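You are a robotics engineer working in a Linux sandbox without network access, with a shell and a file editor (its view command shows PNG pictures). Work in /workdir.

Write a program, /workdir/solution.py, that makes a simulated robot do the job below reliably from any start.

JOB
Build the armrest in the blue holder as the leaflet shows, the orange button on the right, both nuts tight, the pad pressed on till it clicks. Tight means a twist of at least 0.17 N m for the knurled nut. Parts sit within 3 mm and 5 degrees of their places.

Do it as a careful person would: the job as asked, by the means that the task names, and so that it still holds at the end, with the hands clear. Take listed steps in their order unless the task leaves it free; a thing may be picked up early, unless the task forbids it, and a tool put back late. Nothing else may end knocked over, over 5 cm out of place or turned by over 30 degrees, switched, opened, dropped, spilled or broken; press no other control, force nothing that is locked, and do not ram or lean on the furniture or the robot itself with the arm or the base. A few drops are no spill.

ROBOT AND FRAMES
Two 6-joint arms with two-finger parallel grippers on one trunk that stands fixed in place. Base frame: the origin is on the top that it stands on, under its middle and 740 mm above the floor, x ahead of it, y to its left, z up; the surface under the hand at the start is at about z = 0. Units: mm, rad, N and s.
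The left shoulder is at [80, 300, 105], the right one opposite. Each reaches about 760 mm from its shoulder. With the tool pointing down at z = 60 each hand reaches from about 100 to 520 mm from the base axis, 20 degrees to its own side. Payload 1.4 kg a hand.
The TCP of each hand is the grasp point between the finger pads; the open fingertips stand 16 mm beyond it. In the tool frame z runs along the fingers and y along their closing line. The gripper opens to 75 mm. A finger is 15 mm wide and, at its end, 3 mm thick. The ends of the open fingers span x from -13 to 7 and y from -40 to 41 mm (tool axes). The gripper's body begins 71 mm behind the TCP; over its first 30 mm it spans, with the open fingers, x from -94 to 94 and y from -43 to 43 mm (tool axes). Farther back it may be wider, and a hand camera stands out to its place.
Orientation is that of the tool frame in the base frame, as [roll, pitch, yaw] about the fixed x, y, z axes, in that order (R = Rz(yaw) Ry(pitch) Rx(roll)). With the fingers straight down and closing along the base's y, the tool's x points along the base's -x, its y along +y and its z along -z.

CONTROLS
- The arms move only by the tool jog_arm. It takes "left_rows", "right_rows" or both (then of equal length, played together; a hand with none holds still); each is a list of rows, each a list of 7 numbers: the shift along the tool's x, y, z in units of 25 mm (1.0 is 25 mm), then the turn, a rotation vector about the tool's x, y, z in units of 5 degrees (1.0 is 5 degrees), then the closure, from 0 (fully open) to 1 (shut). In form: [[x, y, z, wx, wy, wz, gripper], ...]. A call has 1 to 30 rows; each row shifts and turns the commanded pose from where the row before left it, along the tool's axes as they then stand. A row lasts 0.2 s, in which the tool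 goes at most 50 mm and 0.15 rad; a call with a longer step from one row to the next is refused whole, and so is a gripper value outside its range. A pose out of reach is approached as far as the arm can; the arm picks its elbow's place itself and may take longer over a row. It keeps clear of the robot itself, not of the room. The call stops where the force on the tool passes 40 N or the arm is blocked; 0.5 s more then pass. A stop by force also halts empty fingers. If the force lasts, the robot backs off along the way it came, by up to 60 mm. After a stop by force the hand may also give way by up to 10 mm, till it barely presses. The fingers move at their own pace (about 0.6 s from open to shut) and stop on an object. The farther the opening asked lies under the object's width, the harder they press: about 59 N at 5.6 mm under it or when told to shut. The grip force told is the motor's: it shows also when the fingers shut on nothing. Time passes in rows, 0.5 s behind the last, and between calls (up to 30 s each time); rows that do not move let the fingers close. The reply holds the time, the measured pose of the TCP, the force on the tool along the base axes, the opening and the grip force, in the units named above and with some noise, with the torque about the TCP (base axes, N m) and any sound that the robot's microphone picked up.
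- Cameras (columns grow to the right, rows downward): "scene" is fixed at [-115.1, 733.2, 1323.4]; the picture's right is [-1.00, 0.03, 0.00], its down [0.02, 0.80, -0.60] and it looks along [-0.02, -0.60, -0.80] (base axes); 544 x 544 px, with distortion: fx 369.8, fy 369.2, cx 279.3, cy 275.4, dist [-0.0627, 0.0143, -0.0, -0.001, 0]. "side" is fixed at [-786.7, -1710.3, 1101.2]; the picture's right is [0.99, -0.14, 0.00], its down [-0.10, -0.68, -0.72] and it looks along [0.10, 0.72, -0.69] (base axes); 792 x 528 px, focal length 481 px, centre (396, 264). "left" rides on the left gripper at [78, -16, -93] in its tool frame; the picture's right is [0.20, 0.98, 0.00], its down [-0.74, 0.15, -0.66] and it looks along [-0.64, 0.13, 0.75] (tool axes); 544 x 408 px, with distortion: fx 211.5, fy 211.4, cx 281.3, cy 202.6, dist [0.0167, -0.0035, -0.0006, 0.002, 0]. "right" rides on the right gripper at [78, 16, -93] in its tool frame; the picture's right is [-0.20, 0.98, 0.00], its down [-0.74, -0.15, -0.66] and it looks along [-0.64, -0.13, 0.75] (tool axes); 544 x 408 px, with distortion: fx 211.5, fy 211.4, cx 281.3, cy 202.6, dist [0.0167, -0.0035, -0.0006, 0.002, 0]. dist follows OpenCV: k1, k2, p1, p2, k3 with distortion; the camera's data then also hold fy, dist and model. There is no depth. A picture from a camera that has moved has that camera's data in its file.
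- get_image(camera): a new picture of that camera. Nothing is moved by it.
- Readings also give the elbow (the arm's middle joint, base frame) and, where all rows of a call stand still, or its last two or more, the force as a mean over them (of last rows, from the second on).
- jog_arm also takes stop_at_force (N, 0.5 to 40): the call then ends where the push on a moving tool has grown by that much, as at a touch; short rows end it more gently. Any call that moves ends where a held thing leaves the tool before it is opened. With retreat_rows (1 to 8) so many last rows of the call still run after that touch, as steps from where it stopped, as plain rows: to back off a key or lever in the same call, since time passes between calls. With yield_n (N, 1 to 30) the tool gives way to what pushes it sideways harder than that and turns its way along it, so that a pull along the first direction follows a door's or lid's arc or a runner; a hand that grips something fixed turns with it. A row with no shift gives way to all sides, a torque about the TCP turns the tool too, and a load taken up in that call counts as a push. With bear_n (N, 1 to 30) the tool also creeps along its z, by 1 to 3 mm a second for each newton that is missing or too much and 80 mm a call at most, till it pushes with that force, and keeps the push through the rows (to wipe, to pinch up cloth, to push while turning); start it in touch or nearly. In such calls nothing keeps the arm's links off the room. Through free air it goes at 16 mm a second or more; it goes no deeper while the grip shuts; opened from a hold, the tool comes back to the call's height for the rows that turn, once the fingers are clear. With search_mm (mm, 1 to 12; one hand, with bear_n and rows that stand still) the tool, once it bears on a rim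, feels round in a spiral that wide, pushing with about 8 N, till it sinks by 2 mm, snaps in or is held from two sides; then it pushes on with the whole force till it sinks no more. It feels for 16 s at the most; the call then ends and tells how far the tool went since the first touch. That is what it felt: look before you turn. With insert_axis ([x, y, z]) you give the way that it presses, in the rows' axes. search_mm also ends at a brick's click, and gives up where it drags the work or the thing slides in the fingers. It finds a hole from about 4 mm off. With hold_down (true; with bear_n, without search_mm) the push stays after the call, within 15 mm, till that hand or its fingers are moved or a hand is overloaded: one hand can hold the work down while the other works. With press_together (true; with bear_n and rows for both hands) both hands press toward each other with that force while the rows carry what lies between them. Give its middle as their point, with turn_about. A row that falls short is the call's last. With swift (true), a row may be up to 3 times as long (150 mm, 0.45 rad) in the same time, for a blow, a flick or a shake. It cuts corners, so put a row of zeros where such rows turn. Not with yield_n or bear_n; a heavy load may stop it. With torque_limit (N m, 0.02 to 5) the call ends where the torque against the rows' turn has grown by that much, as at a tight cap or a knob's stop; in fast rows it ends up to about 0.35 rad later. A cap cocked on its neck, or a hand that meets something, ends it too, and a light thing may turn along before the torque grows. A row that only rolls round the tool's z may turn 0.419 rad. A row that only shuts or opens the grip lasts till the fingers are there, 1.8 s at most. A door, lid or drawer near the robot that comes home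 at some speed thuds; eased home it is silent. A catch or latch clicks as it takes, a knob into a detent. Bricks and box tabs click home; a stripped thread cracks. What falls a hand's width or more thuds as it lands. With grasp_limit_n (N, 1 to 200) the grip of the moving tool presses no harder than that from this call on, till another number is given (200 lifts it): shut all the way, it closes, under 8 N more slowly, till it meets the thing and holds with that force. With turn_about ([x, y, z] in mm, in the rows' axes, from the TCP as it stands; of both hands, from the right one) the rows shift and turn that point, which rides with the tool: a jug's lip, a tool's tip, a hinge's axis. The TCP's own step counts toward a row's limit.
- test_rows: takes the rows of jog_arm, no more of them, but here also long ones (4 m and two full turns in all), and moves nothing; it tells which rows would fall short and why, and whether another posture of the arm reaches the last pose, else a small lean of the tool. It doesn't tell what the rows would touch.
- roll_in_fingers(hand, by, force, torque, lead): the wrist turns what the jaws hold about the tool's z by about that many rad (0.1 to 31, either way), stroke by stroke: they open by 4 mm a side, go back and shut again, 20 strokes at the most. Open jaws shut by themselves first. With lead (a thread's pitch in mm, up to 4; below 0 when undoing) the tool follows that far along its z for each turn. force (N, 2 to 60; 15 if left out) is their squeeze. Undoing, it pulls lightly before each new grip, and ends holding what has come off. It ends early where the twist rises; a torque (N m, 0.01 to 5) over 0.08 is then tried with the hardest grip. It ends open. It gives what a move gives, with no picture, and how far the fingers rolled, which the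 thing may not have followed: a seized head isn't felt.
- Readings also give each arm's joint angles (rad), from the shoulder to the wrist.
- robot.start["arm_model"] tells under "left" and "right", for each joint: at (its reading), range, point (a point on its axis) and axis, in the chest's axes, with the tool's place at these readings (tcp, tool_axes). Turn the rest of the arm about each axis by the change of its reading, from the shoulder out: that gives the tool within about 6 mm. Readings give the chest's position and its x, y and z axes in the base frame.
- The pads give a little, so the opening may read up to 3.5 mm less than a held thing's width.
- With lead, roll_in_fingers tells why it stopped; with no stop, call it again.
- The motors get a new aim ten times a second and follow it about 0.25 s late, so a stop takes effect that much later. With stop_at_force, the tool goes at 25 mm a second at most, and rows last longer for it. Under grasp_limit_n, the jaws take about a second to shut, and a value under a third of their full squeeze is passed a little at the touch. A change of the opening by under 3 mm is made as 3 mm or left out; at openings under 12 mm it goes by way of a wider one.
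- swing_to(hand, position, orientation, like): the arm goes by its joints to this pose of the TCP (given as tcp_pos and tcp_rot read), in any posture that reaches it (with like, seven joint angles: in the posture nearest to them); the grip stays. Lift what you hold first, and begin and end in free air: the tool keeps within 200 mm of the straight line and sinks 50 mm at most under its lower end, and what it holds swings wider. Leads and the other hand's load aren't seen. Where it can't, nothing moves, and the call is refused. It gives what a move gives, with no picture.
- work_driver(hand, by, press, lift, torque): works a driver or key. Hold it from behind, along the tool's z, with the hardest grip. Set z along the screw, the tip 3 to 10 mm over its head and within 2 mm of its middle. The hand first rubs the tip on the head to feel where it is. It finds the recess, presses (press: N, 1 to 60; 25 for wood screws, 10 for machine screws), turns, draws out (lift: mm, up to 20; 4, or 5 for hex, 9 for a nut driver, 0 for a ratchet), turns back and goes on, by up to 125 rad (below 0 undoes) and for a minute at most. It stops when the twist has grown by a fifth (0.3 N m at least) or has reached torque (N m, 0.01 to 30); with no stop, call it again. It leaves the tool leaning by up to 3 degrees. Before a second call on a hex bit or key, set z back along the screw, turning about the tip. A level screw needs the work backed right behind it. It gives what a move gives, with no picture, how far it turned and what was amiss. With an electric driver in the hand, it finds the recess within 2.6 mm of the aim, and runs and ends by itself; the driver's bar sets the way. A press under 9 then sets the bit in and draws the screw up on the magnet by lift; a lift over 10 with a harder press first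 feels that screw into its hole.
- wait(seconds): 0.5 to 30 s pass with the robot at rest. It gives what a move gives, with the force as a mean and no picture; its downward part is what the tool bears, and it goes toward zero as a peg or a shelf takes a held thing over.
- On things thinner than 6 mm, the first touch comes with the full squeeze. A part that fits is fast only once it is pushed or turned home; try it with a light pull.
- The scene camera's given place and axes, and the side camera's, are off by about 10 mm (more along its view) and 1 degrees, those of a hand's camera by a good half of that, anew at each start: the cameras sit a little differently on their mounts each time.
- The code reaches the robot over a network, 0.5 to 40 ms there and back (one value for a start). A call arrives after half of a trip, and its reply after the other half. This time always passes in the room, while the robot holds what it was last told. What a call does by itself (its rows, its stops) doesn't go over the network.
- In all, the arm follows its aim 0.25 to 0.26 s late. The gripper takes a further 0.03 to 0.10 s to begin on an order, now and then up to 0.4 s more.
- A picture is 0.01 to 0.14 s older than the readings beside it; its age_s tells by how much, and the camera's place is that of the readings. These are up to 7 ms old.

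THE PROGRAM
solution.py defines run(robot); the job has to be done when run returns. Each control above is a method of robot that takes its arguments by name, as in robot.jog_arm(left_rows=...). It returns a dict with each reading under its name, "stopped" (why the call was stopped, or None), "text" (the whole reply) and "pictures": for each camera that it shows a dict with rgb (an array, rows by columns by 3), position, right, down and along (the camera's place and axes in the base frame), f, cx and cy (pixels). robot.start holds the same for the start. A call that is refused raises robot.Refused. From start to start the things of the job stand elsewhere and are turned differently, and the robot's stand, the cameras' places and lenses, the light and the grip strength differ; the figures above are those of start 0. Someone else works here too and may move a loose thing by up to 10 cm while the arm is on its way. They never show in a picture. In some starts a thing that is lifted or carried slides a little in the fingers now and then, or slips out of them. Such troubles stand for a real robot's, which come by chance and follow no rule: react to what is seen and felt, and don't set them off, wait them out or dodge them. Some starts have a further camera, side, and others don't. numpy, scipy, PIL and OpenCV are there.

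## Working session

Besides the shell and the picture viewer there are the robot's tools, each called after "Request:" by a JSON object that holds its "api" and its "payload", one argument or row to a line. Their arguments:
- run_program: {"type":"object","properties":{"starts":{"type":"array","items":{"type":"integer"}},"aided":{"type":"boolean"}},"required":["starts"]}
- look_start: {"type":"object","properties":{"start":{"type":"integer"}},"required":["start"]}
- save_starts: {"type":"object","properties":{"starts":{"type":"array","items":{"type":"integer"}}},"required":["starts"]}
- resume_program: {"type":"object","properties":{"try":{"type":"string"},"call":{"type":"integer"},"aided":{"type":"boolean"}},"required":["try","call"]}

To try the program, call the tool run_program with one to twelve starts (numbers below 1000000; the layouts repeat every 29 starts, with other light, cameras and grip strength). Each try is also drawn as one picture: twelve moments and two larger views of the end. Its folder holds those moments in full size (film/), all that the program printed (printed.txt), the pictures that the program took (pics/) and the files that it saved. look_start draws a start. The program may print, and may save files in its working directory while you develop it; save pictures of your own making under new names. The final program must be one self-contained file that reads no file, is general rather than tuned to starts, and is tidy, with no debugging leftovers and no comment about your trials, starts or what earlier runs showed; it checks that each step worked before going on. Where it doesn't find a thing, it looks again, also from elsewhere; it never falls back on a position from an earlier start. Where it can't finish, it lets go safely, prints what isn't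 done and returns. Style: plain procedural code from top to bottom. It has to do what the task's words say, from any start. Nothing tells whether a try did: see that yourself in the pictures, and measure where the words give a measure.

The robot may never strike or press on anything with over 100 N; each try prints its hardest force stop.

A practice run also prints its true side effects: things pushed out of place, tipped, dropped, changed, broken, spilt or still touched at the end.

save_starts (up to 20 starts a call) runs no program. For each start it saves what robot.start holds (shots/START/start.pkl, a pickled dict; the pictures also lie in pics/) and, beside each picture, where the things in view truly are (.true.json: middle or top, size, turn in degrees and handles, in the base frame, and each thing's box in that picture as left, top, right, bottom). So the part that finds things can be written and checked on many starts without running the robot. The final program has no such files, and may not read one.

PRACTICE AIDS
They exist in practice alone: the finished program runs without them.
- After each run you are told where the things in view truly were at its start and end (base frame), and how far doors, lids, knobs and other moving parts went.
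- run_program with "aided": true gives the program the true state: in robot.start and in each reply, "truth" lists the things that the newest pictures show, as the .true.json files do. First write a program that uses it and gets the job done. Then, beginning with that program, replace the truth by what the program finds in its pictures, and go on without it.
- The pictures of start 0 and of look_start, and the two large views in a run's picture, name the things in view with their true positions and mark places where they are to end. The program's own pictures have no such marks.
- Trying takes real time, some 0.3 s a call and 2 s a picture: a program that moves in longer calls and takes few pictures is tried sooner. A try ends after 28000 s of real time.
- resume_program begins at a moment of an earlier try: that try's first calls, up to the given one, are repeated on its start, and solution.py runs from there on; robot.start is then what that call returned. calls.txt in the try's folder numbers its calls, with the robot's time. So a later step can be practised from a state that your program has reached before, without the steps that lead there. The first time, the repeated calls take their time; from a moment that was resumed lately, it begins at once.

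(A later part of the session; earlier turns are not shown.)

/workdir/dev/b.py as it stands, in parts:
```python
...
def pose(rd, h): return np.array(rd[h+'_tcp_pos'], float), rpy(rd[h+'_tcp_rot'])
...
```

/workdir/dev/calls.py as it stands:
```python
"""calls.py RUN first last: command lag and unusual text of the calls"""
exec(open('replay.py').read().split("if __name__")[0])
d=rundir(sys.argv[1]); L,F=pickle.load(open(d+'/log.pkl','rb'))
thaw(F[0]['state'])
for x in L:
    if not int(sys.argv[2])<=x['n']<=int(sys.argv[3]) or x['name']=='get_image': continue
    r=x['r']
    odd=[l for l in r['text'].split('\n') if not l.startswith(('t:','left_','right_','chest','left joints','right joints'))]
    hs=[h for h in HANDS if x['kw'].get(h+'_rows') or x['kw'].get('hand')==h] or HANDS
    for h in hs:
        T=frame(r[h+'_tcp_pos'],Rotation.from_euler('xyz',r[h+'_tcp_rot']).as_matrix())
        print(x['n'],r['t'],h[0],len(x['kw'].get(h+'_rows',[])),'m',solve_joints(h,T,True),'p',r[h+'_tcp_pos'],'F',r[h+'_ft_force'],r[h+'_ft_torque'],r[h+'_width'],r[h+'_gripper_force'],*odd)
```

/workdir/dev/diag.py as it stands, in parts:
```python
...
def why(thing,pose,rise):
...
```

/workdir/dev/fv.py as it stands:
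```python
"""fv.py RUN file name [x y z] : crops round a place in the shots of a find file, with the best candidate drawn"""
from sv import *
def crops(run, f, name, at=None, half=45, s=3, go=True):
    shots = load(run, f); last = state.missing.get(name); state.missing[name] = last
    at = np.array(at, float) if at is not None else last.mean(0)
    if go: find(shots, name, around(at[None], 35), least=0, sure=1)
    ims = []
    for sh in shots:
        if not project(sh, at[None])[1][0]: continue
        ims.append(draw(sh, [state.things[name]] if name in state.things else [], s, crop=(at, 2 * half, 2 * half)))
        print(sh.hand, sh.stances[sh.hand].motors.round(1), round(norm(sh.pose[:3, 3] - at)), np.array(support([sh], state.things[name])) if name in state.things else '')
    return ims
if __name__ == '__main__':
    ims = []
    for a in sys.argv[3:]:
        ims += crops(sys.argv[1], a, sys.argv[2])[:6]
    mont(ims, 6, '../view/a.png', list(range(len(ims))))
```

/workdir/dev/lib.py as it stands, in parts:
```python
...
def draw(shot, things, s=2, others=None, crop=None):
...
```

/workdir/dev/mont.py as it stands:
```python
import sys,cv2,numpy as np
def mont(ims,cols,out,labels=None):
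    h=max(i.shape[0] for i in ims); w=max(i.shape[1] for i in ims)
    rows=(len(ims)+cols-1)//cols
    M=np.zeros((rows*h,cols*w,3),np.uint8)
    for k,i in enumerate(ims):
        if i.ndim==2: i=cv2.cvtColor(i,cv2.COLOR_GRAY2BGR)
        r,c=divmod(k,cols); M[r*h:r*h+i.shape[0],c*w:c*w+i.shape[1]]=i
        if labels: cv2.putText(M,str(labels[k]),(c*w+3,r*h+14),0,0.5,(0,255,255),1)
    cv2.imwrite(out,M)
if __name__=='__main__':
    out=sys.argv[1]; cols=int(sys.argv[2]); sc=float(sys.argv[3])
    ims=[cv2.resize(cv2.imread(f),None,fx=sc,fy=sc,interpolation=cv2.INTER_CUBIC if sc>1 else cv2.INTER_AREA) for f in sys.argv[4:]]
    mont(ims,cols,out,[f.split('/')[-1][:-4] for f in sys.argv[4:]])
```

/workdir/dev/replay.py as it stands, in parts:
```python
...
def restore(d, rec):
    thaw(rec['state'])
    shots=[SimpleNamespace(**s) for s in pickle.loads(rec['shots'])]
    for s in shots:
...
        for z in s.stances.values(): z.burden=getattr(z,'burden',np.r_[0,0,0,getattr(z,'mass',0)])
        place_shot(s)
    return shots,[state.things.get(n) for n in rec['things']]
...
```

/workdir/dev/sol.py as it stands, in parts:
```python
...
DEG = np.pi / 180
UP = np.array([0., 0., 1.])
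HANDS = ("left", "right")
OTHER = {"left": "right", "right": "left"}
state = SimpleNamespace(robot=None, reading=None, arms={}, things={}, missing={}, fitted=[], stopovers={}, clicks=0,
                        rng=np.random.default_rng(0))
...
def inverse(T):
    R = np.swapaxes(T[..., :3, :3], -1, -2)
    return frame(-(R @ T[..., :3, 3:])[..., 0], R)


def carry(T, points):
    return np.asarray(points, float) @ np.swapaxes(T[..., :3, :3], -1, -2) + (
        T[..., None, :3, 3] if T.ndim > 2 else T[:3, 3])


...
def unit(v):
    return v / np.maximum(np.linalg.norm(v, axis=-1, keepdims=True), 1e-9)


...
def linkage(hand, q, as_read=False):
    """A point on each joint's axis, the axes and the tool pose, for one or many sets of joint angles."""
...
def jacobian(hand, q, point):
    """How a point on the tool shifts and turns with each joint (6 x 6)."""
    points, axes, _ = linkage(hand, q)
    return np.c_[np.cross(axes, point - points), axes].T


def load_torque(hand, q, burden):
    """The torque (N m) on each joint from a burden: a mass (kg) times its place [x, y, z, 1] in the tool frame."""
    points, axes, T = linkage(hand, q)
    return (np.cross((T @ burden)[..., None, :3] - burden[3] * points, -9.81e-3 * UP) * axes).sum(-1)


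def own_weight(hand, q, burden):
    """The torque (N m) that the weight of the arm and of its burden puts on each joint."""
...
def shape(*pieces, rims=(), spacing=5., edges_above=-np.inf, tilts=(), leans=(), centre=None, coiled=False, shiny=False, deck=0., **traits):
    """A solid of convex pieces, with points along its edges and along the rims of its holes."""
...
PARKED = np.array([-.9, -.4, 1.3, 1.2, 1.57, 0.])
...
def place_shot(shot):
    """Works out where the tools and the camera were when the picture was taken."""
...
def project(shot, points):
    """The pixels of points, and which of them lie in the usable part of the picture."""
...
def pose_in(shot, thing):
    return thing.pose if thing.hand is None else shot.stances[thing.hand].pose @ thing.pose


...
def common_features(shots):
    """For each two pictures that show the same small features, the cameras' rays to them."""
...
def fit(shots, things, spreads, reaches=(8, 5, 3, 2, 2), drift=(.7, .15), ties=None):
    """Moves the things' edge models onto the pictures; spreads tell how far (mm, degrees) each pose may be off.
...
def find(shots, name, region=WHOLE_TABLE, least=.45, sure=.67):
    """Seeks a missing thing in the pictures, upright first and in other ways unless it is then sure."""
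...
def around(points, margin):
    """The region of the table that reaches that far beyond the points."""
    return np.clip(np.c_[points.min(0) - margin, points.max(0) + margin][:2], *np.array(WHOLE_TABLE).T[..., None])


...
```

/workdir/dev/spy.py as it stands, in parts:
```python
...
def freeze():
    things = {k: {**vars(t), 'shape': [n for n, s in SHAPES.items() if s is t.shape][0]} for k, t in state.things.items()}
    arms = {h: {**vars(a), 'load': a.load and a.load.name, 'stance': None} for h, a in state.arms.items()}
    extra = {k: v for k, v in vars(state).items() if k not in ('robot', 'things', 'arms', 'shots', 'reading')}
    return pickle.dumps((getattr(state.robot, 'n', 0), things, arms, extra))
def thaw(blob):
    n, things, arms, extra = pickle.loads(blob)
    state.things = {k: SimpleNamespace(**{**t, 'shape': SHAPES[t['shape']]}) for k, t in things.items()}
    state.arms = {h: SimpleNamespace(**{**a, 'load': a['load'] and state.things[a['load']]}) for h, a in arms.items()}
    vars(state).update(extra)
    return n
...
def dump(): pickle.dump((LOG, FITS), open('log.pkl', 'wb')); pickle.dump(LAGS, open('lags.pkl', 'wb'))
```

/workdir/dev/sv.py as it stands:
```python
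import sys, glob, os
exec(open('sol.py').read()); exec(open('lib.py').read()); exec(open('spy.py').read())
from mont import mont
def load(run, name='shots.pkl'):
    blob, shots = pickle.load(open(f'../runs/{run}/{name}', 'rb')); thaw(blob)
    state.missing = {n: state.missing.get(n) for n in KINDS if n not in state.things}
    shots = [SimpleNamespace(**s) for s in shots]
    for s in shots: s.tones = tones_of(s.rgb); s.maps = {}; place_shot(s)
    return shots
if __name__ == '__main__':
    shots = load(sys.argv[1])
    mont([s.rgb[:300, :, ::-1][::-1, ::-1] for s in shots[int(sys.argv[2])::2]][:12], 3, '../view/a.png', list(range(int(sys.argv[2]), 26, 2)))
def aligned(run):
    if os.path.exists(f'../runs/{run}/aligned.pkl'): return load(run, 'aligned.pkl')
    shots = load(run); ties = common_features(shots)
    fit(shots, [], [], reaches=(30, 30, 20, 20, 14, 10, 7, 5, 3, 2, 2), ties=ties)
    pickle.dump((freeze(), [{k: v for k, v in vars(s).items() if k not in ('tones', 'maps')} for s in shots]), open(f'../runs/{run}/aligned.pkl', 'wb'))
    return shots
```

```bash
cd /workdir/dev; export OPENBLAS_NUM_THREADS=1; cat > cal3.py <<'EOF'
from sv import *
run=sys.argv[1]
S0=load(run); ck=open(f'../runs/{run}/ck_survey.pkl','rb').read()
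S=[]
for f in sorted(glob.glob(f'../runs/{run}/find*')):
    S+=load(run,os.path.basename(f))
thaw(ck)
rng=np.random.default_rng(0)
keep=('holder','board','stand','pad')+tuple(sys.argv[2:])
state.things={k:t for k,t in state.things.items() if k in keep+('leaflet',)}
things=[t for t in state.things.values() if t.name!='leaflet']
S=[place_shot(S[i]) for i in rng.permutation(len(S))[:44]]
A=S0+S
for s in A: s.stances[OTHER[s.hand]]=FAR=SimpleNamespace(**vars(s.stances[OTHER[s.hand]]))
ties=common_features(A); print(len(A),len(ties),sum(len(t[2]) for t in ties))
sp=[np.multiply(t.spread,(10,10,.45,1,1,2)) for t in things]
fit(A,things,sp,(10,8,6,4,3,2),ties=ties,drift=(1.5,.3))
G={}
_s=np.linalg.solve
def hook(H,b):
    if H.ndim==2 and len(H)>100: G['H'],G['b']=H.copy(),b.copy(); return 0*b
    return _s(H,b)
np.linalg.solve=hook; fit(A,things,sp,(2,2),ties=ties,drift=(1e3,1e3)); np.linalg.solve=_s
stances=list({id(s):s for shot in A for s in shot.stances.values()}.values())
own={id(s.stances[s.hand]) for s in A}
idx=list(range(6*len(things)))+[6*(len(things)+i)+k for i,s in enumerate(stances) if id(s) in own for k in range(6)]+list(range(len(G['b'])-60,len(G['b'])))
st=[s for s in stances if id(s) in own]
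pickle.dump((G['H'][np.ix_(idx,idx)],G['b'][idx],len(things),[vars(s) for s in st],freeze()),open(f'/tmp/cal_{run}.pkl','wb'))
EOF
cat > cal4.py <<'EOF'
from sv import *
def feats(s,kind):
    P,Ax,T=linkage(s.hand,s.q); J=jacobian(s.hand,s.q,T[:3,3]); q=s.motors
    if kind=='gain': return J*(q-(0,0,1.8,0,1.57,0))*.005
    if kind=='sin1': return np.hstack([J*np.sin(q),J*np.cos(q)])*.004
    if kind=='sin2': return np.hstack([J*np.sin(2*q),J*np.cos(2*q)])*.002
    if kind=='sin3': return np.hstack([J*np.sin(3*q),J*np.cos(3*q)])*.002
    if kind=='load2': return np.hstack([J*load_torque(s.hand,q,np.array(b)) for b in ((20,0,0,0.),(0,20,0,0.),(0,0,20,0.))])*.015
    if kind=='signload': return J*np.tanh(own_weight(s.hand,q,s.burden)/.1)*.002
    if kind in('shift','tilt'):
        out=[]
        for i in range(5):
            a=Ax[i]; b=unit(np.cross(a,Ax[i+1])) if i in (0,3,4) else unit(P[i+1]-P[i])
            for e in (a,b,np.cross(a,b)):
                out.append(np.r_[e,0,0,0]*1. if kind=='shift' else np.r_[np.cross(e,T[:3,3]-P[i+1]),e]*.003)
        return np.array(out).T
    if kind=='bend':
        out=[]
        for i in range(6):
            m=np.cross(T[:3,3]-80*T[:3,2]-P[i],-UP)/100; m=m-Ax[i]*(m@Ax[i]); out.append(np.r_[np.cross(m,T[:3,3]-P[i]),m]*.003)
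        return np.array(out).T
for run in sys.argv[1:]:
    H,b,nt,st,blob=pickle.load(open(f'/tmp/cal_{run}.pkl','rb')); thaw(blob); st=[SimpleNamespace(**s) for s in st]
    d=np.concatenate([s.drift for s in st]); o=6*nt
    def evidence(kinds,sig):
        F=[np.hstack([np.zeros((6,0))]+[feats(s,k) for k in kinds]) for s in st]; p=F[0].shape[1]
        F=np.vstack([np.hstack([f*(s.hand==h) for h in HANDS]) for f,s in zip(F,st)])
        C=F@F.T+np.diag(np.tile(np.repeat((sig[0],sig[1]*DEG),3)**2,len(st))); K=np.linalg.inv(C)
        H2=H.copy(); b2=b.copy(); H2[o:o+len(d),o:o+len(d)]+=K; b2[o:o+len(d)]-=K@d
        return -.5*d@K@d+.5*b2@np.linalg.solve(H2,b2)-.5*np.linalg.slogdet(H2)[1]-.5*np.linalg.slogdet(C)[1]
    sigs=[(a,c) for a in (.1,.25,.5,.8,1.2) for c in (.03,.06,.12,.2)]
    base=None
    for kinds in ([],['gain'],['sin1'],['sin2'],['sin3'],['load2'],['signload'],['shift'],['tilt'],['bend'],['gain','sin1','sin2','load2','shift','tilt','bend']):
        e=[evidence(kinds,s) for s in sigs]; base=base or max(e); print(run,kinds,round(max(e)-base),sigs[int(np.argmax(e))])
EOF
(python cal3.py 031_start127 > /tmp/c1.txt 2>&1 &); time python cal3.py 031_start117; sleep 5; cat /tmp/c1.txt; python cal4.py 031_start117 031_start127
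```

```text
70 867 10306
70 1049 13237
031_start117 [] 0 (0.8, 0.2)
031_start117 ['gain'] 7 (0.8, 0.2)
031_start117 ['sin1'] 6 (0.8, 0.2)
031_start117 ['sin2'] 5 (0.8, 0.2)
031_start117 ['sin3'] 3 (0.8, 0.2)
031_start117 ['load2'] 16 (0.8, 0.2)
031_start117 ['signload'] 7 (0.8, 0.2)
031_start117 ['shift'] 7 (0.8, 0.2)
031_start117 ['tilt'] -2 (0.8, 0.2)
031_start117 ['bend'] 2 (0.8, 0.2)
031_start117 ['gain', 'sin1', 'sin2', 'load2', 'shift', 'tilt', 'bend'] 19 (0.8, 0.12)
031_start127 [] 0 (0.8, 0.06)
031_start127 ['gain'] -7 (0.8, 0.06)
031_start127 ['sin1'] -7 (0.8, 0.06)
031_start127 ['sin2'] -9 (0.8, 0.06)
031_start127 ['sin3'] -10 (0.8, 0.06)
031_start127 ['load2'] -5 (0.8, 0.06)
031_start127 ['signload'] 0 (0.8, 0.06)
031_start127 ['shift'] -6 (0.8, 0.06)
031_start127 ['tilt'] -4 (0.8, 0.06)
031_start127 ['bend'] -1 (0.8, 0.06)
031_start127 ['gain', 'sin1', 'sin2', 'load2', 'shift', 'tilt', 'bend'] -36 (0.8, 0.06)
real	0m19.059s
user	0m17.971s
sys	0m0.672s
```

```bash
cd /workdir/dev; export OPENBLAS_NUM_THREADS=1; cat replay.py; for s in 116 117 122 127; do grep -n "spring" ../runs/031_start$s/log.txt | grep "guide\|seated\|in hand" | cut -c1-150; done
```

```text
"""replay.py RUN n1 n2 ...: overlays of the logged fits whose last picture has these call numbers"""
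import sys, glob, os
src=open('sol.py').read(); exec(src); exec(open('lib.py').read()); exec(open('spy.py').read())
from mont import mont
def rundir(r): return glob.glob(f'../runs/{int(r.split(":")[0]):03d}_*' + r.partition(':')[2])[0]
_P={}
def picture(d, n, hand):
    if d not in _P:
        calls=[x['n'] for x in pickle.load(open(d+'/log.pkl','rb'))[0] if x['name']=='get_image']
        files=sorted([f for f in glob.glob(d+'/pics/*.png') if int(os.path.basename(f).split('_')[0])>0], key=lambda f:int(os.path.basename(f).split('_')[0]))
        _P[d]=dict(zip(calls[::-1],files[::-1]))
    assert hand in _P[d][n]
    return cv2.imread(_P[d][n])[:,:,::-1].copy()
def restore(d, rec):
    thaw(rec['state'])
    shots=[SimpleNamespace(**s) for s in pickle.loads(rec['shots'])]
    for s in shots:
        s.rgb=picture(d,s.n,s.hand)[:FREE_ROWS+10]; s.tones=tones_of(s.rgb); s.maps={}
        for z in s.stances.values(): z.burden=getattr(z,'burden',np.r_[0,0,0,getattr(z,'mass',0)])
        place_shot(s)
    return shots,[state.things.get(n) for n in rec['things']]
if __name__=='__main__':
    d=rundir(sys.argv[1]); LOG,F=pickle.load(open(d+'/log.pkl','rb'))
    print([(f['n'],f['things'][0] if f['things'] else '') for f in F] if len(sys.argv)<3 else '')
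    ims=[];lab=[]
    for n in sys.argv[2:]:
        rec=[f for f in F if f['n']==int(n.rstrip('br'))][-1]
        shots,things=restore(d,rec)
        if n[-1]=='r': _fit(shots,things,rec['spreads'],**rec['kw'])
        elif n[-1]!='b':
            for t,p in zip(things,rec['after']): t.pose=p
            for h,x in rec['drift'].items(): shots[-1].stances[h].drift=x
        for s in shots:
            place_shot(s); ims.append(draw(s,things,s=1.75)); lab.append(f'{n} {s.hand}')
    if ims: mont(ims,2,'../view/a.png',lab)
94:  guide spring [ -2.2  -1.  -17.4  -0.2  -0.2  -0.3] [[0.13, 0.63], [0.88, 0.91]] 314
96:  guide spring [-0.7  0.2 -8.9 -0.7 -1.1  0.9] [[0.03, 0.3], [0.85, 0.87]] 317
98:  guide spring [-1.3  1.4 -1.1 -0.7 -0.7  1.9] [[0.06, 0.34], [0.73, 0.87]] 320
99:  seated spring [ 0.54 -0.8  -0.05] [ 0.44 88.79]
100:  seated spring [ 0.38 -0.62  0.73] [  0.32 270.58]
114:  guide spring [ -2.1   1.1 -17.6  -1.1   0.1  -0.4] [[0.82, 0.71], [0.95, 0.88]] 471
116:  guide spring [-0.5 -0.2 -7.7 -0.4 -0.2 -1.2] [[0.47, 0.52], [0.93, 0.87]] 474
118:  guide spring [ 0.2  0.8 -1.5 -0.2  0.  -0.1] [[0.45, 0.37], [0.93, 0.89]] 477
119:  seated spring [-0.34  0.13  0.17] [  0.6  100.17]
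104:  guide spring [  4.2  -4.  -20.    0.4   0.1  -0.6] [[0.85, 0.16], [0.92, 0.36]] 373
105:  guide spring [ 1.5 -1.5 -8.4  0.4  0.   0.1] [[0.57, 0.35], [0.91, 0.44]] 376
107:  guide spring [ 1.   0.3 -9.6  0.9  1.1  1. ] [[0.48, 0.34], [0.91, 0.38]] 379
108:  guide spring [ 0.5  0.2 -0.2 -0.3  0.2  1.5] [[0.78, 0.02], [0.93, 0.43]] 382
109:  seated spring [-0.41  0.39  0.11] [ 0.51 94.92]
110:  seated spring [-0.72 -1.41  1.76] [  0.33 293.21]
151:  guide spring [  1.7  -0.2 -22.    0.5   0.4  -0.2] [[0.78, 0.89], [0.93, 0.66]] 544
153:  guide spring [  1.5  -0.7 -10.4  -0.5   0.5   0.3] [[0.45, 0.63], [0.94, 0.81]] 547
154:  guide spring [  0.    0.5 -11.3   0.    0.6  -0.9] [[0.63, 0.65], [0.93, 0.82]] 550
156:  guide spring [ 0.5  0.3 -0.7 -0.5  0.3 -0.8] [[0.09, 0.35], [0.91, 0.8]] 553
157:  seated spring [-0.14 -0.66  0.44] [  0.46 143.49]
158:  seated spring [-0.49 -0.83  0.62] [  0.43 317.21]
152:  guide spring [ -1.7  -1.7 -15.6  -0.8  -0.1   0. ] [[0.81, 0.9], [0.91, 0.88]] 498
153:  guide spring [  1.   -0.1 -13.6  -0.9  -0.6   1.4] [[0.76, 0.88], [0.91, 0.89]] 501
155:  guide spring [ 1.3 -3.3  0.2 -0.5 -0.7  1.9] [[0.09, 0.0], [0.88, 0.88]] 504
157:  guide spring [  2.7  -0.3 -14.2   0.3   0.3   1.9] [[0.64, 0.51], [0.92, 0.9]] 507
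159:  guide spring [  0.2  -1.7 -10.4  -0.5  -0.1   0.5] [[0.48, 0.13], [0.87, 0.9]] 510
161:  guide spring [ -0.2  -0.3 -10.2  -0.1  -0.2  -0.1] [[0.48, 0.28], [0.91, 0.89]] 513
163:  guide spring [-1.1  4.3 -8.5  0.9  0.5  0.9] [[0.44, 0.33], [0.61, 0.34]] 516
164:  guide spring [ -0.8   4.3 -12.6   1.4   0.7   0.6] [[0.65, 0.53], [0.89, 0.9]] 519
166:  guide spring [ -0.2  -0.3 -10.9   0.5   0.1  -0.4] [[0.49, 0.35], [0.88, 0.9]] 522
168:  guide spring [ 0.2 -0.2 -2.  -0.4 -0.5  0.3] [[0.4, 0.19], [0.87, 0.87]] 525
169:  seated spring [-0.78 -1.1  -0.  ] [  0.57 107.  ]
```

```bash
cd /workdir/dev; export OPENBLAS_NUM_THREADS=1; cat > rc.py <<'EOF'
"""rc.py RUN:n[:k] ... crops round the first thing of logged fits"""
exec(open('replay.py').read().split("if __name__")[0])
def recs(run):
    d=rundir(run); return d,pickle.load(open(d+'/log.pkl','rb'))[1]
def after(d,rec):
    shots,things=restore(d,rec)
    for t,p in zip(things,rec['after']): t.pose=p
    for h,x in rec['drift'].items(): shots[-1].stances[h].drift=x
    return [place_shot(s) for s in shots],things
if __name__=='__main__':
    ims=[];lab=[]; half=int(os.environ.get('H',40)); z=float(os.environ.get('Z',2.4))
    for a in sys.argv[1:]:
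        r,s,ns=a.split(':'); d,F=recs(r+':'+s)
        for n in ns.split(','):
            shots,things=after(d,[f for f in F if f['n']<=int(n)][-1])
            for sh in shots:
                ims.append(draw(sh,things,s=z,crop=(carry(pose_in(sh,things[0]),things[0].shape.middle),2*half,2*half))); lab.append(f'{s} {sh.n} {sh.hand[0]}')
    mont(ims,int(os.environ.get('C',8)),'../view/a.png',lab)
EOF
python rc.py 31:116:314,317,320,326 31:117:471,474,477,483 31:122:373,379,382,388 31:127:501,504,525,531
```

```text
(no output)
```

View /workdir/view/a.png

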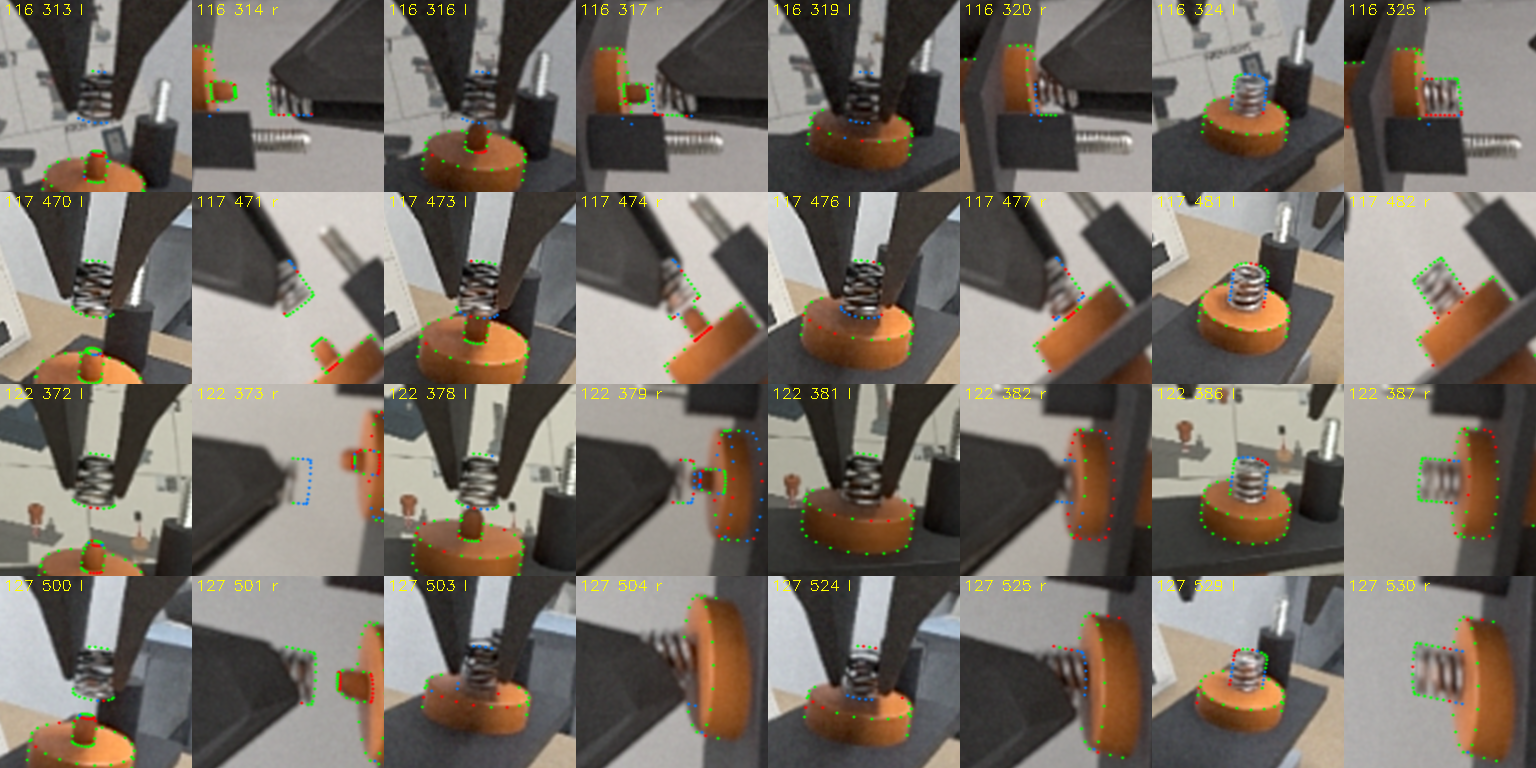

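```bash
cd /workdir/dev; export OPENBLAS_NUM_THREADS=1; ls ../runs/031_start122/find* ../runs/031_start127/find* ../runs/031_start120/find*| xargs -n1 basename | tr '\n' ' '; python - <<'EOF'
from fv import *
ims=[]
fs=sorted(glob.glob('../runs/031_start122/find_4*spr*'))
shots=load('031_start122',os.path.basename(fs[0]))
h=state.things['holder']; at=np.array((333,261,6.)); print(carry(inverse(h.pose),at))
for sh in shots:
    if project(sh,at[None])[1][0]: ims.append(draw(sh,[h],3,crop=(at,110,110)))
shots=load('031_start122',os.path.basename(fs[1]))
for sh in shots:
    if project(sh,at[None])[1][0]: ims.append(draw(sh,[h],3,crop=(at,110,110)))
mont(ims[-4:],4,'../view/a.png',list(range(4)))
EOF
grep -v "guide" ../runs/031_start120/log.txt | cut -c1-190 | head -24; grep -v "guide" ../runs/031_start127/log.txt | cut -c1-190 | sed -n '/checkpoint cover call/,$p' | head -50
```

```text
find_114_bra.pkl find_122_bra.pkl find_129_bra.pkl find_240_col.pkl find_281_but.pkl find_327_spr.pkl find_351_spr.pkl find_357_spr.pkl find_418_spr.pkl find_425_spr.pkl find_439_spr.pkl find_454_spr.pkl find_469_spr.pkl find_479_spr.pkl find_486_spr.pkl find_508_spr.pkl find_515_spr.pkl find_525_spr.pkl find_531_spr.pkl find_588_spr.pkl find_596_spr.pkl find_606_spr.pkl find_622_spr.pkl find_628_spr.pkl find_649_spr.pkl find_656_spr.pkl find_1009_fir.pkl find_1016_fir.pkl find_1037_fir.pkl find_1071_fir.pkl find_1113_fir.pkl find_1169_fir.pkl find_297_col.pkl find_322_col.pkl find_364_but.pkl find_437_but.pkl find_479_spr.pkl find_575_fir.pkl find_661_fir.pkl find_698_fir.pkl find_741_fir.pkl find_749_fir.pkl find_771_fir.pkl find_805_fir.pkl find_847_fir.pkl find_854_fir.pkl find_876_fir.pkl find_912_fir.pkl find_954_fir.pkl [55.9  59.14  5.94]
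lea 0.51; hol 0.76; pad 0.96; col 0.82; cov 0.86; boa 0.74; sta 0.71; bra 0.78; but 0.75; sle 0.82; fir 0.84; sec 0.81L t32; spr 0.55; MISSING []
== checkpoint survey call 74 t 146.3 cpu 77
  inspect bracket left 3 [208.17  68.77  82.69] 0 False 0.78
move bracket right 4.2 6.0 None [-0.57  0.   -0.82]
  pick bracket [  0.71 708.75] [-0.25  0.92  0.49 -0.02  0.09 -0.14] 85
  pick bracket [  0.74 731.69] [-0.83  0.83  0.42 -0.04  0.22 -0.22] 87
  width 5.8 [ 0.06 -0.19  0.17 -0.    0.   -0.  ]
   STOP 91 stopped in row 6 (right hand): the held thing left the tool; the commanded pose is now the measured one
Trying again: the bracket has slipped out of the fingers.
  bracket    88  | [157 212  61] y-84 t90 c0.49 s0.75 m0.31 | [157 212  60] y-85 t90L c0.49 s0.42 m0.18 | [166 192  82] y106 t0 c0.44 s0.25 m0.11
   SHORT 116 out of reach, approached as far as the arm can: row 14 (row 14: the arm would meet the robot's body; short by 9.0 mm and 0.017 rad)
  bracket    92  | [155 211  61] y11 t90 c0.46 s0.48 m0.19 | [159 213  62] y-77 t90L c0.46 s0.42 m0.16 | [130 319  25] y-91 t90 c0.38 s0.33 m0.11
  inspect bracket left 2 [155.11 210.85  61.49] 90 False 0.48
Trying again: no grip on the bracket leads to its seat.
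   SHORT 126 out of reach, approached as far as the arm can: row 8 (row 8: the arm would meet the robot's body; short by 15.0 mm and 0.052 rad)
  bracket    108  | [158 210  63] y-168 t90 c0.52 s0.73 m0.32 | [160 213  60] y134 t90L c0.52 s0.36 m0.16 | [158 225  82] y109 t0 c0.47 s0.31 m0.14
  inspect bracket left 2 [158.25 210.06  62.57] 90 False 0.73
Trying again: no grip on the bracket leads to its seat.
  inspect bracket left 3 [158.02 211.17  62.41] 90 False 0.71
Trying again: no grip on the bracket leads to its seat.
  inspect bracket left 3 [158.78 211.06  62.09] 90 False 0.77
Trying again: no grip on the bracket leads to its seat.
  inspect bracket left 3 [158.17 211.04  62.19] 90 False 0.73
Trying again: no grip on the bracket leads to its seat.
== checkpoint cover call 568 t 758.1 cpu 168
  first nut  170  | [ 222 -307   11] y-85 t38L c0.53 s0.78 m0.35 | [ 222 -307   11] y44 t90 c0.45 s0.32 m0.12 | [ 221 -309    5] y-84 t0 c0.54 s0.40 m0.11
  inspect first nut right 3 [ 222.2  -306.84   10.86] 38 True 0.78
move first nut right 27.9 21.8 None [ 0.82  0.   -0.57]
  pick first nut [  0.86 120.62] [ 0.22 -0.53 -0.41  0.67  0.85  0.42] 577
  pick first nut [  0.81 137.63] [ 0.24 -1.24 -0.97  1.68  1.17  0.88] 579
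  width 21.5 [ 0.47  2.19 -1.43  0.01  0.   -0.01]
  in hand [  0.87 104.87] [ 0.13 -0.14  0.52 -0.04 -1.36 -0.06] 586
== checkpoint first nut_held call 586 t 797.5 cpu 179
  seated first nut [ 0.17 -1.73 -0.05] [  0.49 204.86]
  seated first nut [ 0.17 -3.08 -0.47] [  0.31 571.89]
  first nut  193  | [ 231 -149    1] y79 t0L c0.21 s0.30 m0.03
  first nut  212 
  first nut  227  | [460 254  18] y-37 t33L c0.34 s0.48 m0.07 | [463 253  17] y-32 t0 c0.30 s0.33 m0.05 | [461 187  17] y121 t0 c0.21 s0.20 m0.04
  first nut  230  | [429 260  28] y153 t1L c0.24 s0.13 m0.03 | [429 266  23] y126 t90 c0.23 s0.14 m0.03 | [429 264  24] y-7 t37L c0.23 s0.13 m0.03
Trying again: the first nut is not where it was.
  first nut  237  | [462 231  27] y-145 t4L c0.29 s0.25 m0.04 | [448 310   9] y27 t36L c0.23 s0.23 m0.02
  first nut  246  | [467 235  18] y44 t0 c0.25 s0.23 m0.03 | [434 237   3] y117 t33L c0.21 s0.24 m0.02
  first nut  262  | [459 249  20] y122 t38L c0.28 s0.64 m0.08 | [455 185   5] y117 t34L c0.28 s0.48 m0.06 | [460 250  17] y177 t0 c0.35 s0.23 m0.04
  first nut  264  | [426 270  24] y-153 t40L c0.22 s0.41 m0.08 | [460 254  22] y118 t90 c0.21 s0.38 m0.03 | [428 265  17] y-1 t0 c0.23 s0.07 m0.02
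Trying again: the first nut is not where it was.
  first nut  270  | [468 239  17] y57 t0 c0.35 s0.21 m0.04 | [473 236  20] y-110 t37L c0.28 s0.17 m0.02
  first nut  280  | [468 236  19] y116 t39L c0.32 s0.33 m0.04 | [467 235  17] y175 t0 c0.27 s0.16 m0.02
  first nut  294  | [459 252  17] y-175 t0 c0.25 s0.42 m0.05
  first nut  314  | [460 251  19] y-111 t36L c0.32 s0.55 m0.08 | [465 235  22] y100 t38L c0.31 s0.56 m0.07 | [461 254  17] y108 t0 c0.35 s0.41 m0.07
  first nut  316  | [461 256  23] y116 t90 c0.21 s0.30 m0.05 | [432 256  23] y27 t90 c0.25 s0.21 m0.04 | [433 250  35] y-153 t89L c0.20 s0.13 m0.02
Trying again: the first nut is not where it was.
  first nut  323  | [458 249  17] y-64 t0 c0.33 s0.16 m0.03
  first nut  334  | [462 254  18] y126 t40L c0.32 s0.37 m0.05 | [470 240  20] y-24 t37L c0.30 s0.21 m0.03 | [475 237  18] y-124 t0 c0.32 s0.11 m0.02
  first nut  350  | [467 236  17] y-5 t0 c0.25 s0.24 m0.06 | [459 251  17] y-59 t0 c0.24 s0.34 m0.04
  first nut  374  | [465 237  17] y-11 t0 c0.27 s0.39 m0.05 | [461 250  19] y125 t39L c0.31 s0.39 m0.05 | [463 245  18] y126 t39L c0.27 s0.44 m0.05
Traceback (most recent call last):
  File "solution.py", line 2127, in run
    fit_part(step)
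    ~~~~~~~~^^^^^^
  File "solution.py", line 1939, in fit_part
    seek(name)
    ~~~~^^^^^^
  File "solution.py", line 1466, in seek
    raise Trouble(f"the {name} is nowhere to be seen")
<run_path>.Trouble: the first nut is nowhere to be seen
```

View /workdir/view/a.png

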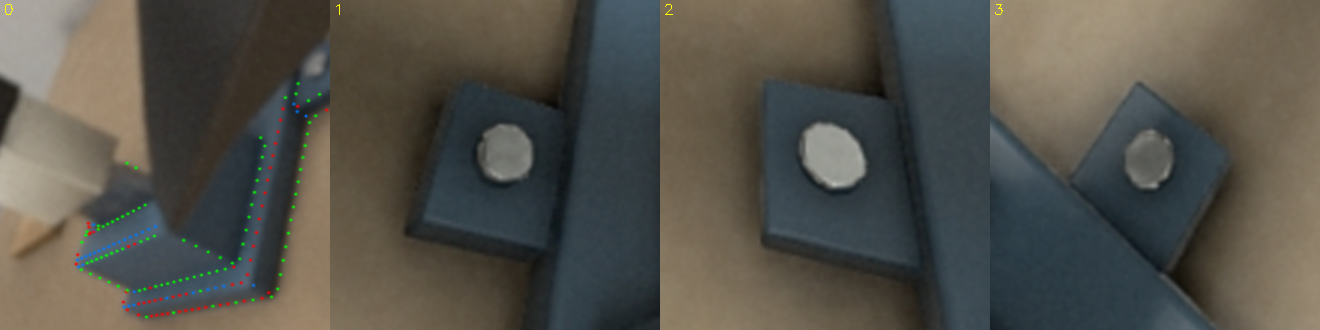

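```bash
cd /workdir/dev; export OPENBLAS_NUM_THREADS=1; python calls.py 31:120 88 94 | cut -c1-330; grep -v "guide" ../runs/031_start129/log.txt | cut -c1-190 | sed -n '/checkpoint sleeve call/,$p' | head -24; grep "guide col" ../runs/031_start129/log.txt | head -8|cut -c1-150; python - <<'EOF'
from fv import *
import diag
EOF
cat > d2.py <<'EOF'
import sys; sys.argv=sys.argv[:1]
from diag import *
shots=load('031_start120','find_129_bra.pkl'); find(shots,'bracket',around(state.missing['bracket'],20),least=.4,sure=1)
for a in state.arms.values(): a.q=PARKED
t=state.things['bracket']; print(t.pose.round(2)); print(why(t,t.pose,40))
EOF
python d2.py
```

```text
88 187.6 r 3 m [1.4  0.39 1.27 1.12 2.07 0.96] p [178.1, 118.1, 155.2] F [-1.0, 0.7, 3.1] [-0.1, -0.04, -0.14] 23.5 0.0
89 188.5 r 2 m [1.41 0.39 1.28 1.11 2.07 0.96] p [177.9, 118.0, 153.7] F [-0.5, 2.2, 3.1] [-0.05, -0.04, -0.03] 23.5 0.1
90 189.5 r 1 m [1.41 0.39 1.28 1.11 2.07 0.96] p [177.8, 118.1, 153.0] F [0.3, 6.5, 7.3] [-0.45, 0.17, -0.04] 5.8 56.4
91 191.9 r 6 m [1.4  0.42 1.06 1.26 2.07 0.95] p [181.5, 121.1, 199.6] F [-0.2, -0.3, 0.4] [0.0, -0.01, 0.0] 0.0 43.1 stopped in row 6 (right hand): the held thing left the tool; the commanded pose is now the measured one
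92 192.7 r 0 m [1.4  0.42 1.05 1.26 2.09 0.95] p [183.5, 122.4, 203.7] F [0.3, -3.3, -4.2] [-0.05, 0.15, 0.0] 0.0 43.8
93 198.4 r 25 m [-0.87 -0.42  1.3   1.22  1.59  0.05] p [217.6, -491.3, 390.2] F [3.6, 1.8, 5.7] [0.08, 0.08, -0.13] 0.0 43.1
94 202.6 l 17 m [ 0.67 -0.08  1.6   1.41  1.31  0.78] p [216.8, 82.2, 212.9] F [0.8, -1.0, 2.2] [0.06, -0.15, -0.06] 75.1 0.1
== checkpoint sleeve call 203 t 366.3 cpu 119
  column     123  | [563 460  17] y-41 t86 c0.58 s0.78 m0.38 | [563 460  17] y-41 t86 c0.55 s0.78 m0.36 | [563 460  17] y139 t86 c0.58 s0.74 m0.36
  inspect column left 3 [563.06 459.96  17.07] 86 False 0.78
  holes [0.63 0.09]
move column left 12.9 56.0 [161.1  505.84  12.96] [-0.94  0.    0.34]
  pick column [  0.82 755.87] [-0.12  2.67  0.07 -0.11  0.11  0.48] 212
  pick column [  0.82 681.61] [-0.6   1.84  1.48 -0.52  0.43  0.08] 216
  width 55.9 [-0.26 -0.72  0.3  -0.02  0.01  0.  ]
  in hand [  0.81 680.89] [-0.49 -0.27 -2.19  0.33  1.46 -0.41] 222
  in hand [  0.8  670.09] [-0.23 -0.2   0.06  0.02  0.08 -0.05] 224
  on table [ 0.26 -0.53 -1.22  0.   -0.   -0.  ]
  inspect column left 3 [211.76 463.24  18.49] 86 False 0.8
  holes [0.62 0.06]
move column left 9.4 56.0 [341.41 323.01   0.  ] [ 0.87  0.   -0.5 ]
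  pick column [   0.83 1099.18] [-0.81 -1.41  0.09 -0.04  0.21 -0.11] 237
  pick column [   0.82 1162.3 ] [-0.66 -0.52  0.44  0.09  0.21  0.21] 239
  width 55.7 [-0.19  0.52  1.08 -0.   -0.   -0.  ]
  in hand [   0.78 1134.42] [-1.37 -0.11 -0.05  0.04  0.09  0.13] 243
  in hand [   0.83 1134.63] [-0.02  0.26 -0.04 -0.23 -0.05 -0.11] 245
  on table [-0.13 -0.55  0.67  0.    0.    0.  ]
  column     143  | [343 321  68] y-137 t0 c0.38 s0.84 m0.32 | [343 321  68] y43 t0 c0.38 s0.73 m0.28 | [405 319  18] y-137 t86 c0.44 s0.22 m0.08
  inspect column left 3 [343.21 321.26  67.91] 0 False 0.84
  holes [0.78 0.02]
move column right 5.3 40.0 None [-0.97  0.   -0.26]
  guide column [ 88.1  59.5 -51.7  17.9 -10.9 -12.4] [[0.1, 0.37], [0.3, 0.18]] 274
  guide column [ 67.3  68.9 -45.5  33.2 -10.9 -10.6] [[0.2, 0.53], [0.33, 0.09]] 277
  guide column [ 70.8  56.9 -50.8  24.1  -9.8 -10.4] [[0.22, 0.46], [0.31, 0.1]] 280
  guide column [ 65.7  33.6 -46.9  17.2  -8.3 -10. ] [[0.13, 0.44], [0.32, 0.07]] 283
  guide column [ 51.5  19.7 -43.3  14.1  -7.3  -9.6] [[0.14, 0.44], [0.37, 0.05]] 286
  guide column [ 21.9  14.4 -52.4  10.8  -9.4  -3.9] [[0.16, 0.46], [0.55, 0.06]] 289
  guide column [ 25.8   8.3 -40.   12.9 -12.3  -4.6] [[0.21, 0.47], [0.84, 0.06]] 292
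  guide column [ 29.2  10.2 -31.3  14.1 -12.6  -3.8] [[0.23, 0.46], [0.89, 0.04]] 295
  bracket    3  | [158 210  63] y-168 t90 c0.52 s0.73 m0.32 | [160 213  60] y134 t90L c0.52 s0.36 m0.16 | [158 225  82] y109 t0 c0.47 s0.31 m0.14
[[ -0.     0.94  -0.34 186.84]
 [ -0.     0.34   0.94 132.63]
 [  1.     0.    -0.     4.11]
 [  0.     0.     0.     1.  ]]
lw6:n0 m0.08 table-5.78 l90 | lw40:n0 m0.21 table-3.04 l0 | lw50:n1 m0.07 robot4.11 l15 | rw6:n0 m0.04 table-5.81 l90 | rw40:m-0.63 | rw50:n2 m0.64 holder1.75 l50
```

```bash
cd /workdir/dev; export OPENBLAS_NUM_THREADS=1; sed -n '/move column right/,$p' ../runs/031_start129/log.txt | cut -c1-150 | head -14; H=135 Z=1.3 C=4 python rc.py 31:129:262,267,274,292
```

```text
move column right 5.3 40.0 None [-0.97  0.   -0.26]
  pick column [  0.83 581.09] [-0.22  0.29  0.75 -0.13 -0.08  0.16] 260
  pick column [  0.8  658.48] [ 0.08 -0.08  0.82 -0.24 -0.18 -0.12] 262
  width 39.6 [ 1.13  1.36 -0.6  -0.   -0.01 -0.01]
  in hand [  0.78 654.14] [ 0.83 -1.36  1.17  0.32 -0.15 -0.42] 269
== checkpoint column_held call 269 t 500.0 cpu 148
  in hand [  0.38 647.8 ] [ 22.17  -2.41 -34.22  -0.45  14.72  -1.75] 274
  guide column [ 88.1  59.5 -51.7  17.9 -10.9 -12.4] [[0.1, 0.37], [0.3, 0.18]] 274
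  in hand [  0.54 625.07] [ 16.26   0.18 -35.4    0.12  22.97   0.03] 277
  guide column [ 67.3  68.9 -45.5  33.2 -10.9 -10.6] [[0.2, 0.53], [0.33, 0.09]] 277
  in hand [  0.47 585.76] [-1.33  0.44 -8.18  1.01  6.83  0.3 ] 280
  guide column [ 70.8  56.9 -50.8  24.1  -9.8 -10.4] [[0.22, 0.46], [0.31, 0.1]] 280
  in hand [  0.44 572.95] [-2.77  0.95  2.42 -0.09  0.93  0.49] 283
  guide column [ 65.7  33.6 -46.9  17.2  -8.3 -10. ] [[0.13, 0.44], [0.32, 0.07]] 283Traceback (most recent call last):
  File "/workdir/dev/rc.py", line 13, in <module>
    r,s,ns=a.split(':'); d,F=recs(r+':'+s)
                             ~~~~^^^^^^^^^
  File "/workdir/dev/rc.py", line 4, in recs
    d=rundir(run); return d,pickle.load(open(d+'/log.pkl','rb'))[1]
                                        ~~~~^^^^^^^^^^^^^^^^^^^
FileNotFoundError: [Errno 2] No such file or directory: '../runs/031_start129/log.pkl'
```

View /workdir/view/a.png

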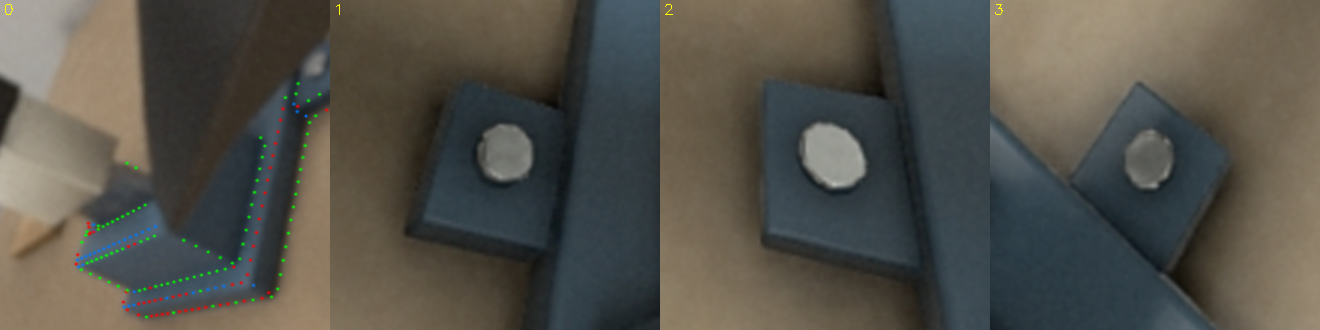

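```bash
cd /workdir/dev; cat > raw.py <<'EOF'
"""raw.py RUNDIR n...: the pictures taken at or just before these call numbers"""
import sys,glob,os,cv2,re
from mont import mont
d='../runs/'+sys.argv[1]
L=[l for l in open(d+'/calls.txt') if 'get_image' in l]
ns=[int(re.match(r'\s*(\d+)',l).group(1)) for l in L]
files=sorted([f for f in glob.glob(d+'/pics/*.png') if int(os.path.basename(f).split('_')[0])>0], key=lambda f:int(os.path.basename(f).split('_')[0]))
P=dict(zip(ns[::-1],files[::-1])); ims=[];lab=[]
for a in sys.argv[2:]:
    n=max(k for k in P if k<=int(a)); ims.append(cv2.imread(P[n])[:300][::-1,::-1].copy()); lab.append(f'{n} {os.path.basename(P[n])}')
mont(ims,3,'../view/a.png',lab)
EOF
python raw.py 031_start129 262 269 273 274 277 292; sed -n '268,276p' ../runs/031_start129/calls.txt | cut -c1-120
```

```text
268 500.0 s jog_arm
269 500.0 s get_image
270 505.0 s jog_arm
271 506.6 s jog_arm
272 512.3 s jog_arm
273 512.3 s get_image
274 512.3 s get_image
275 513.8 s jog_arm
276 513.8 s get_image
```

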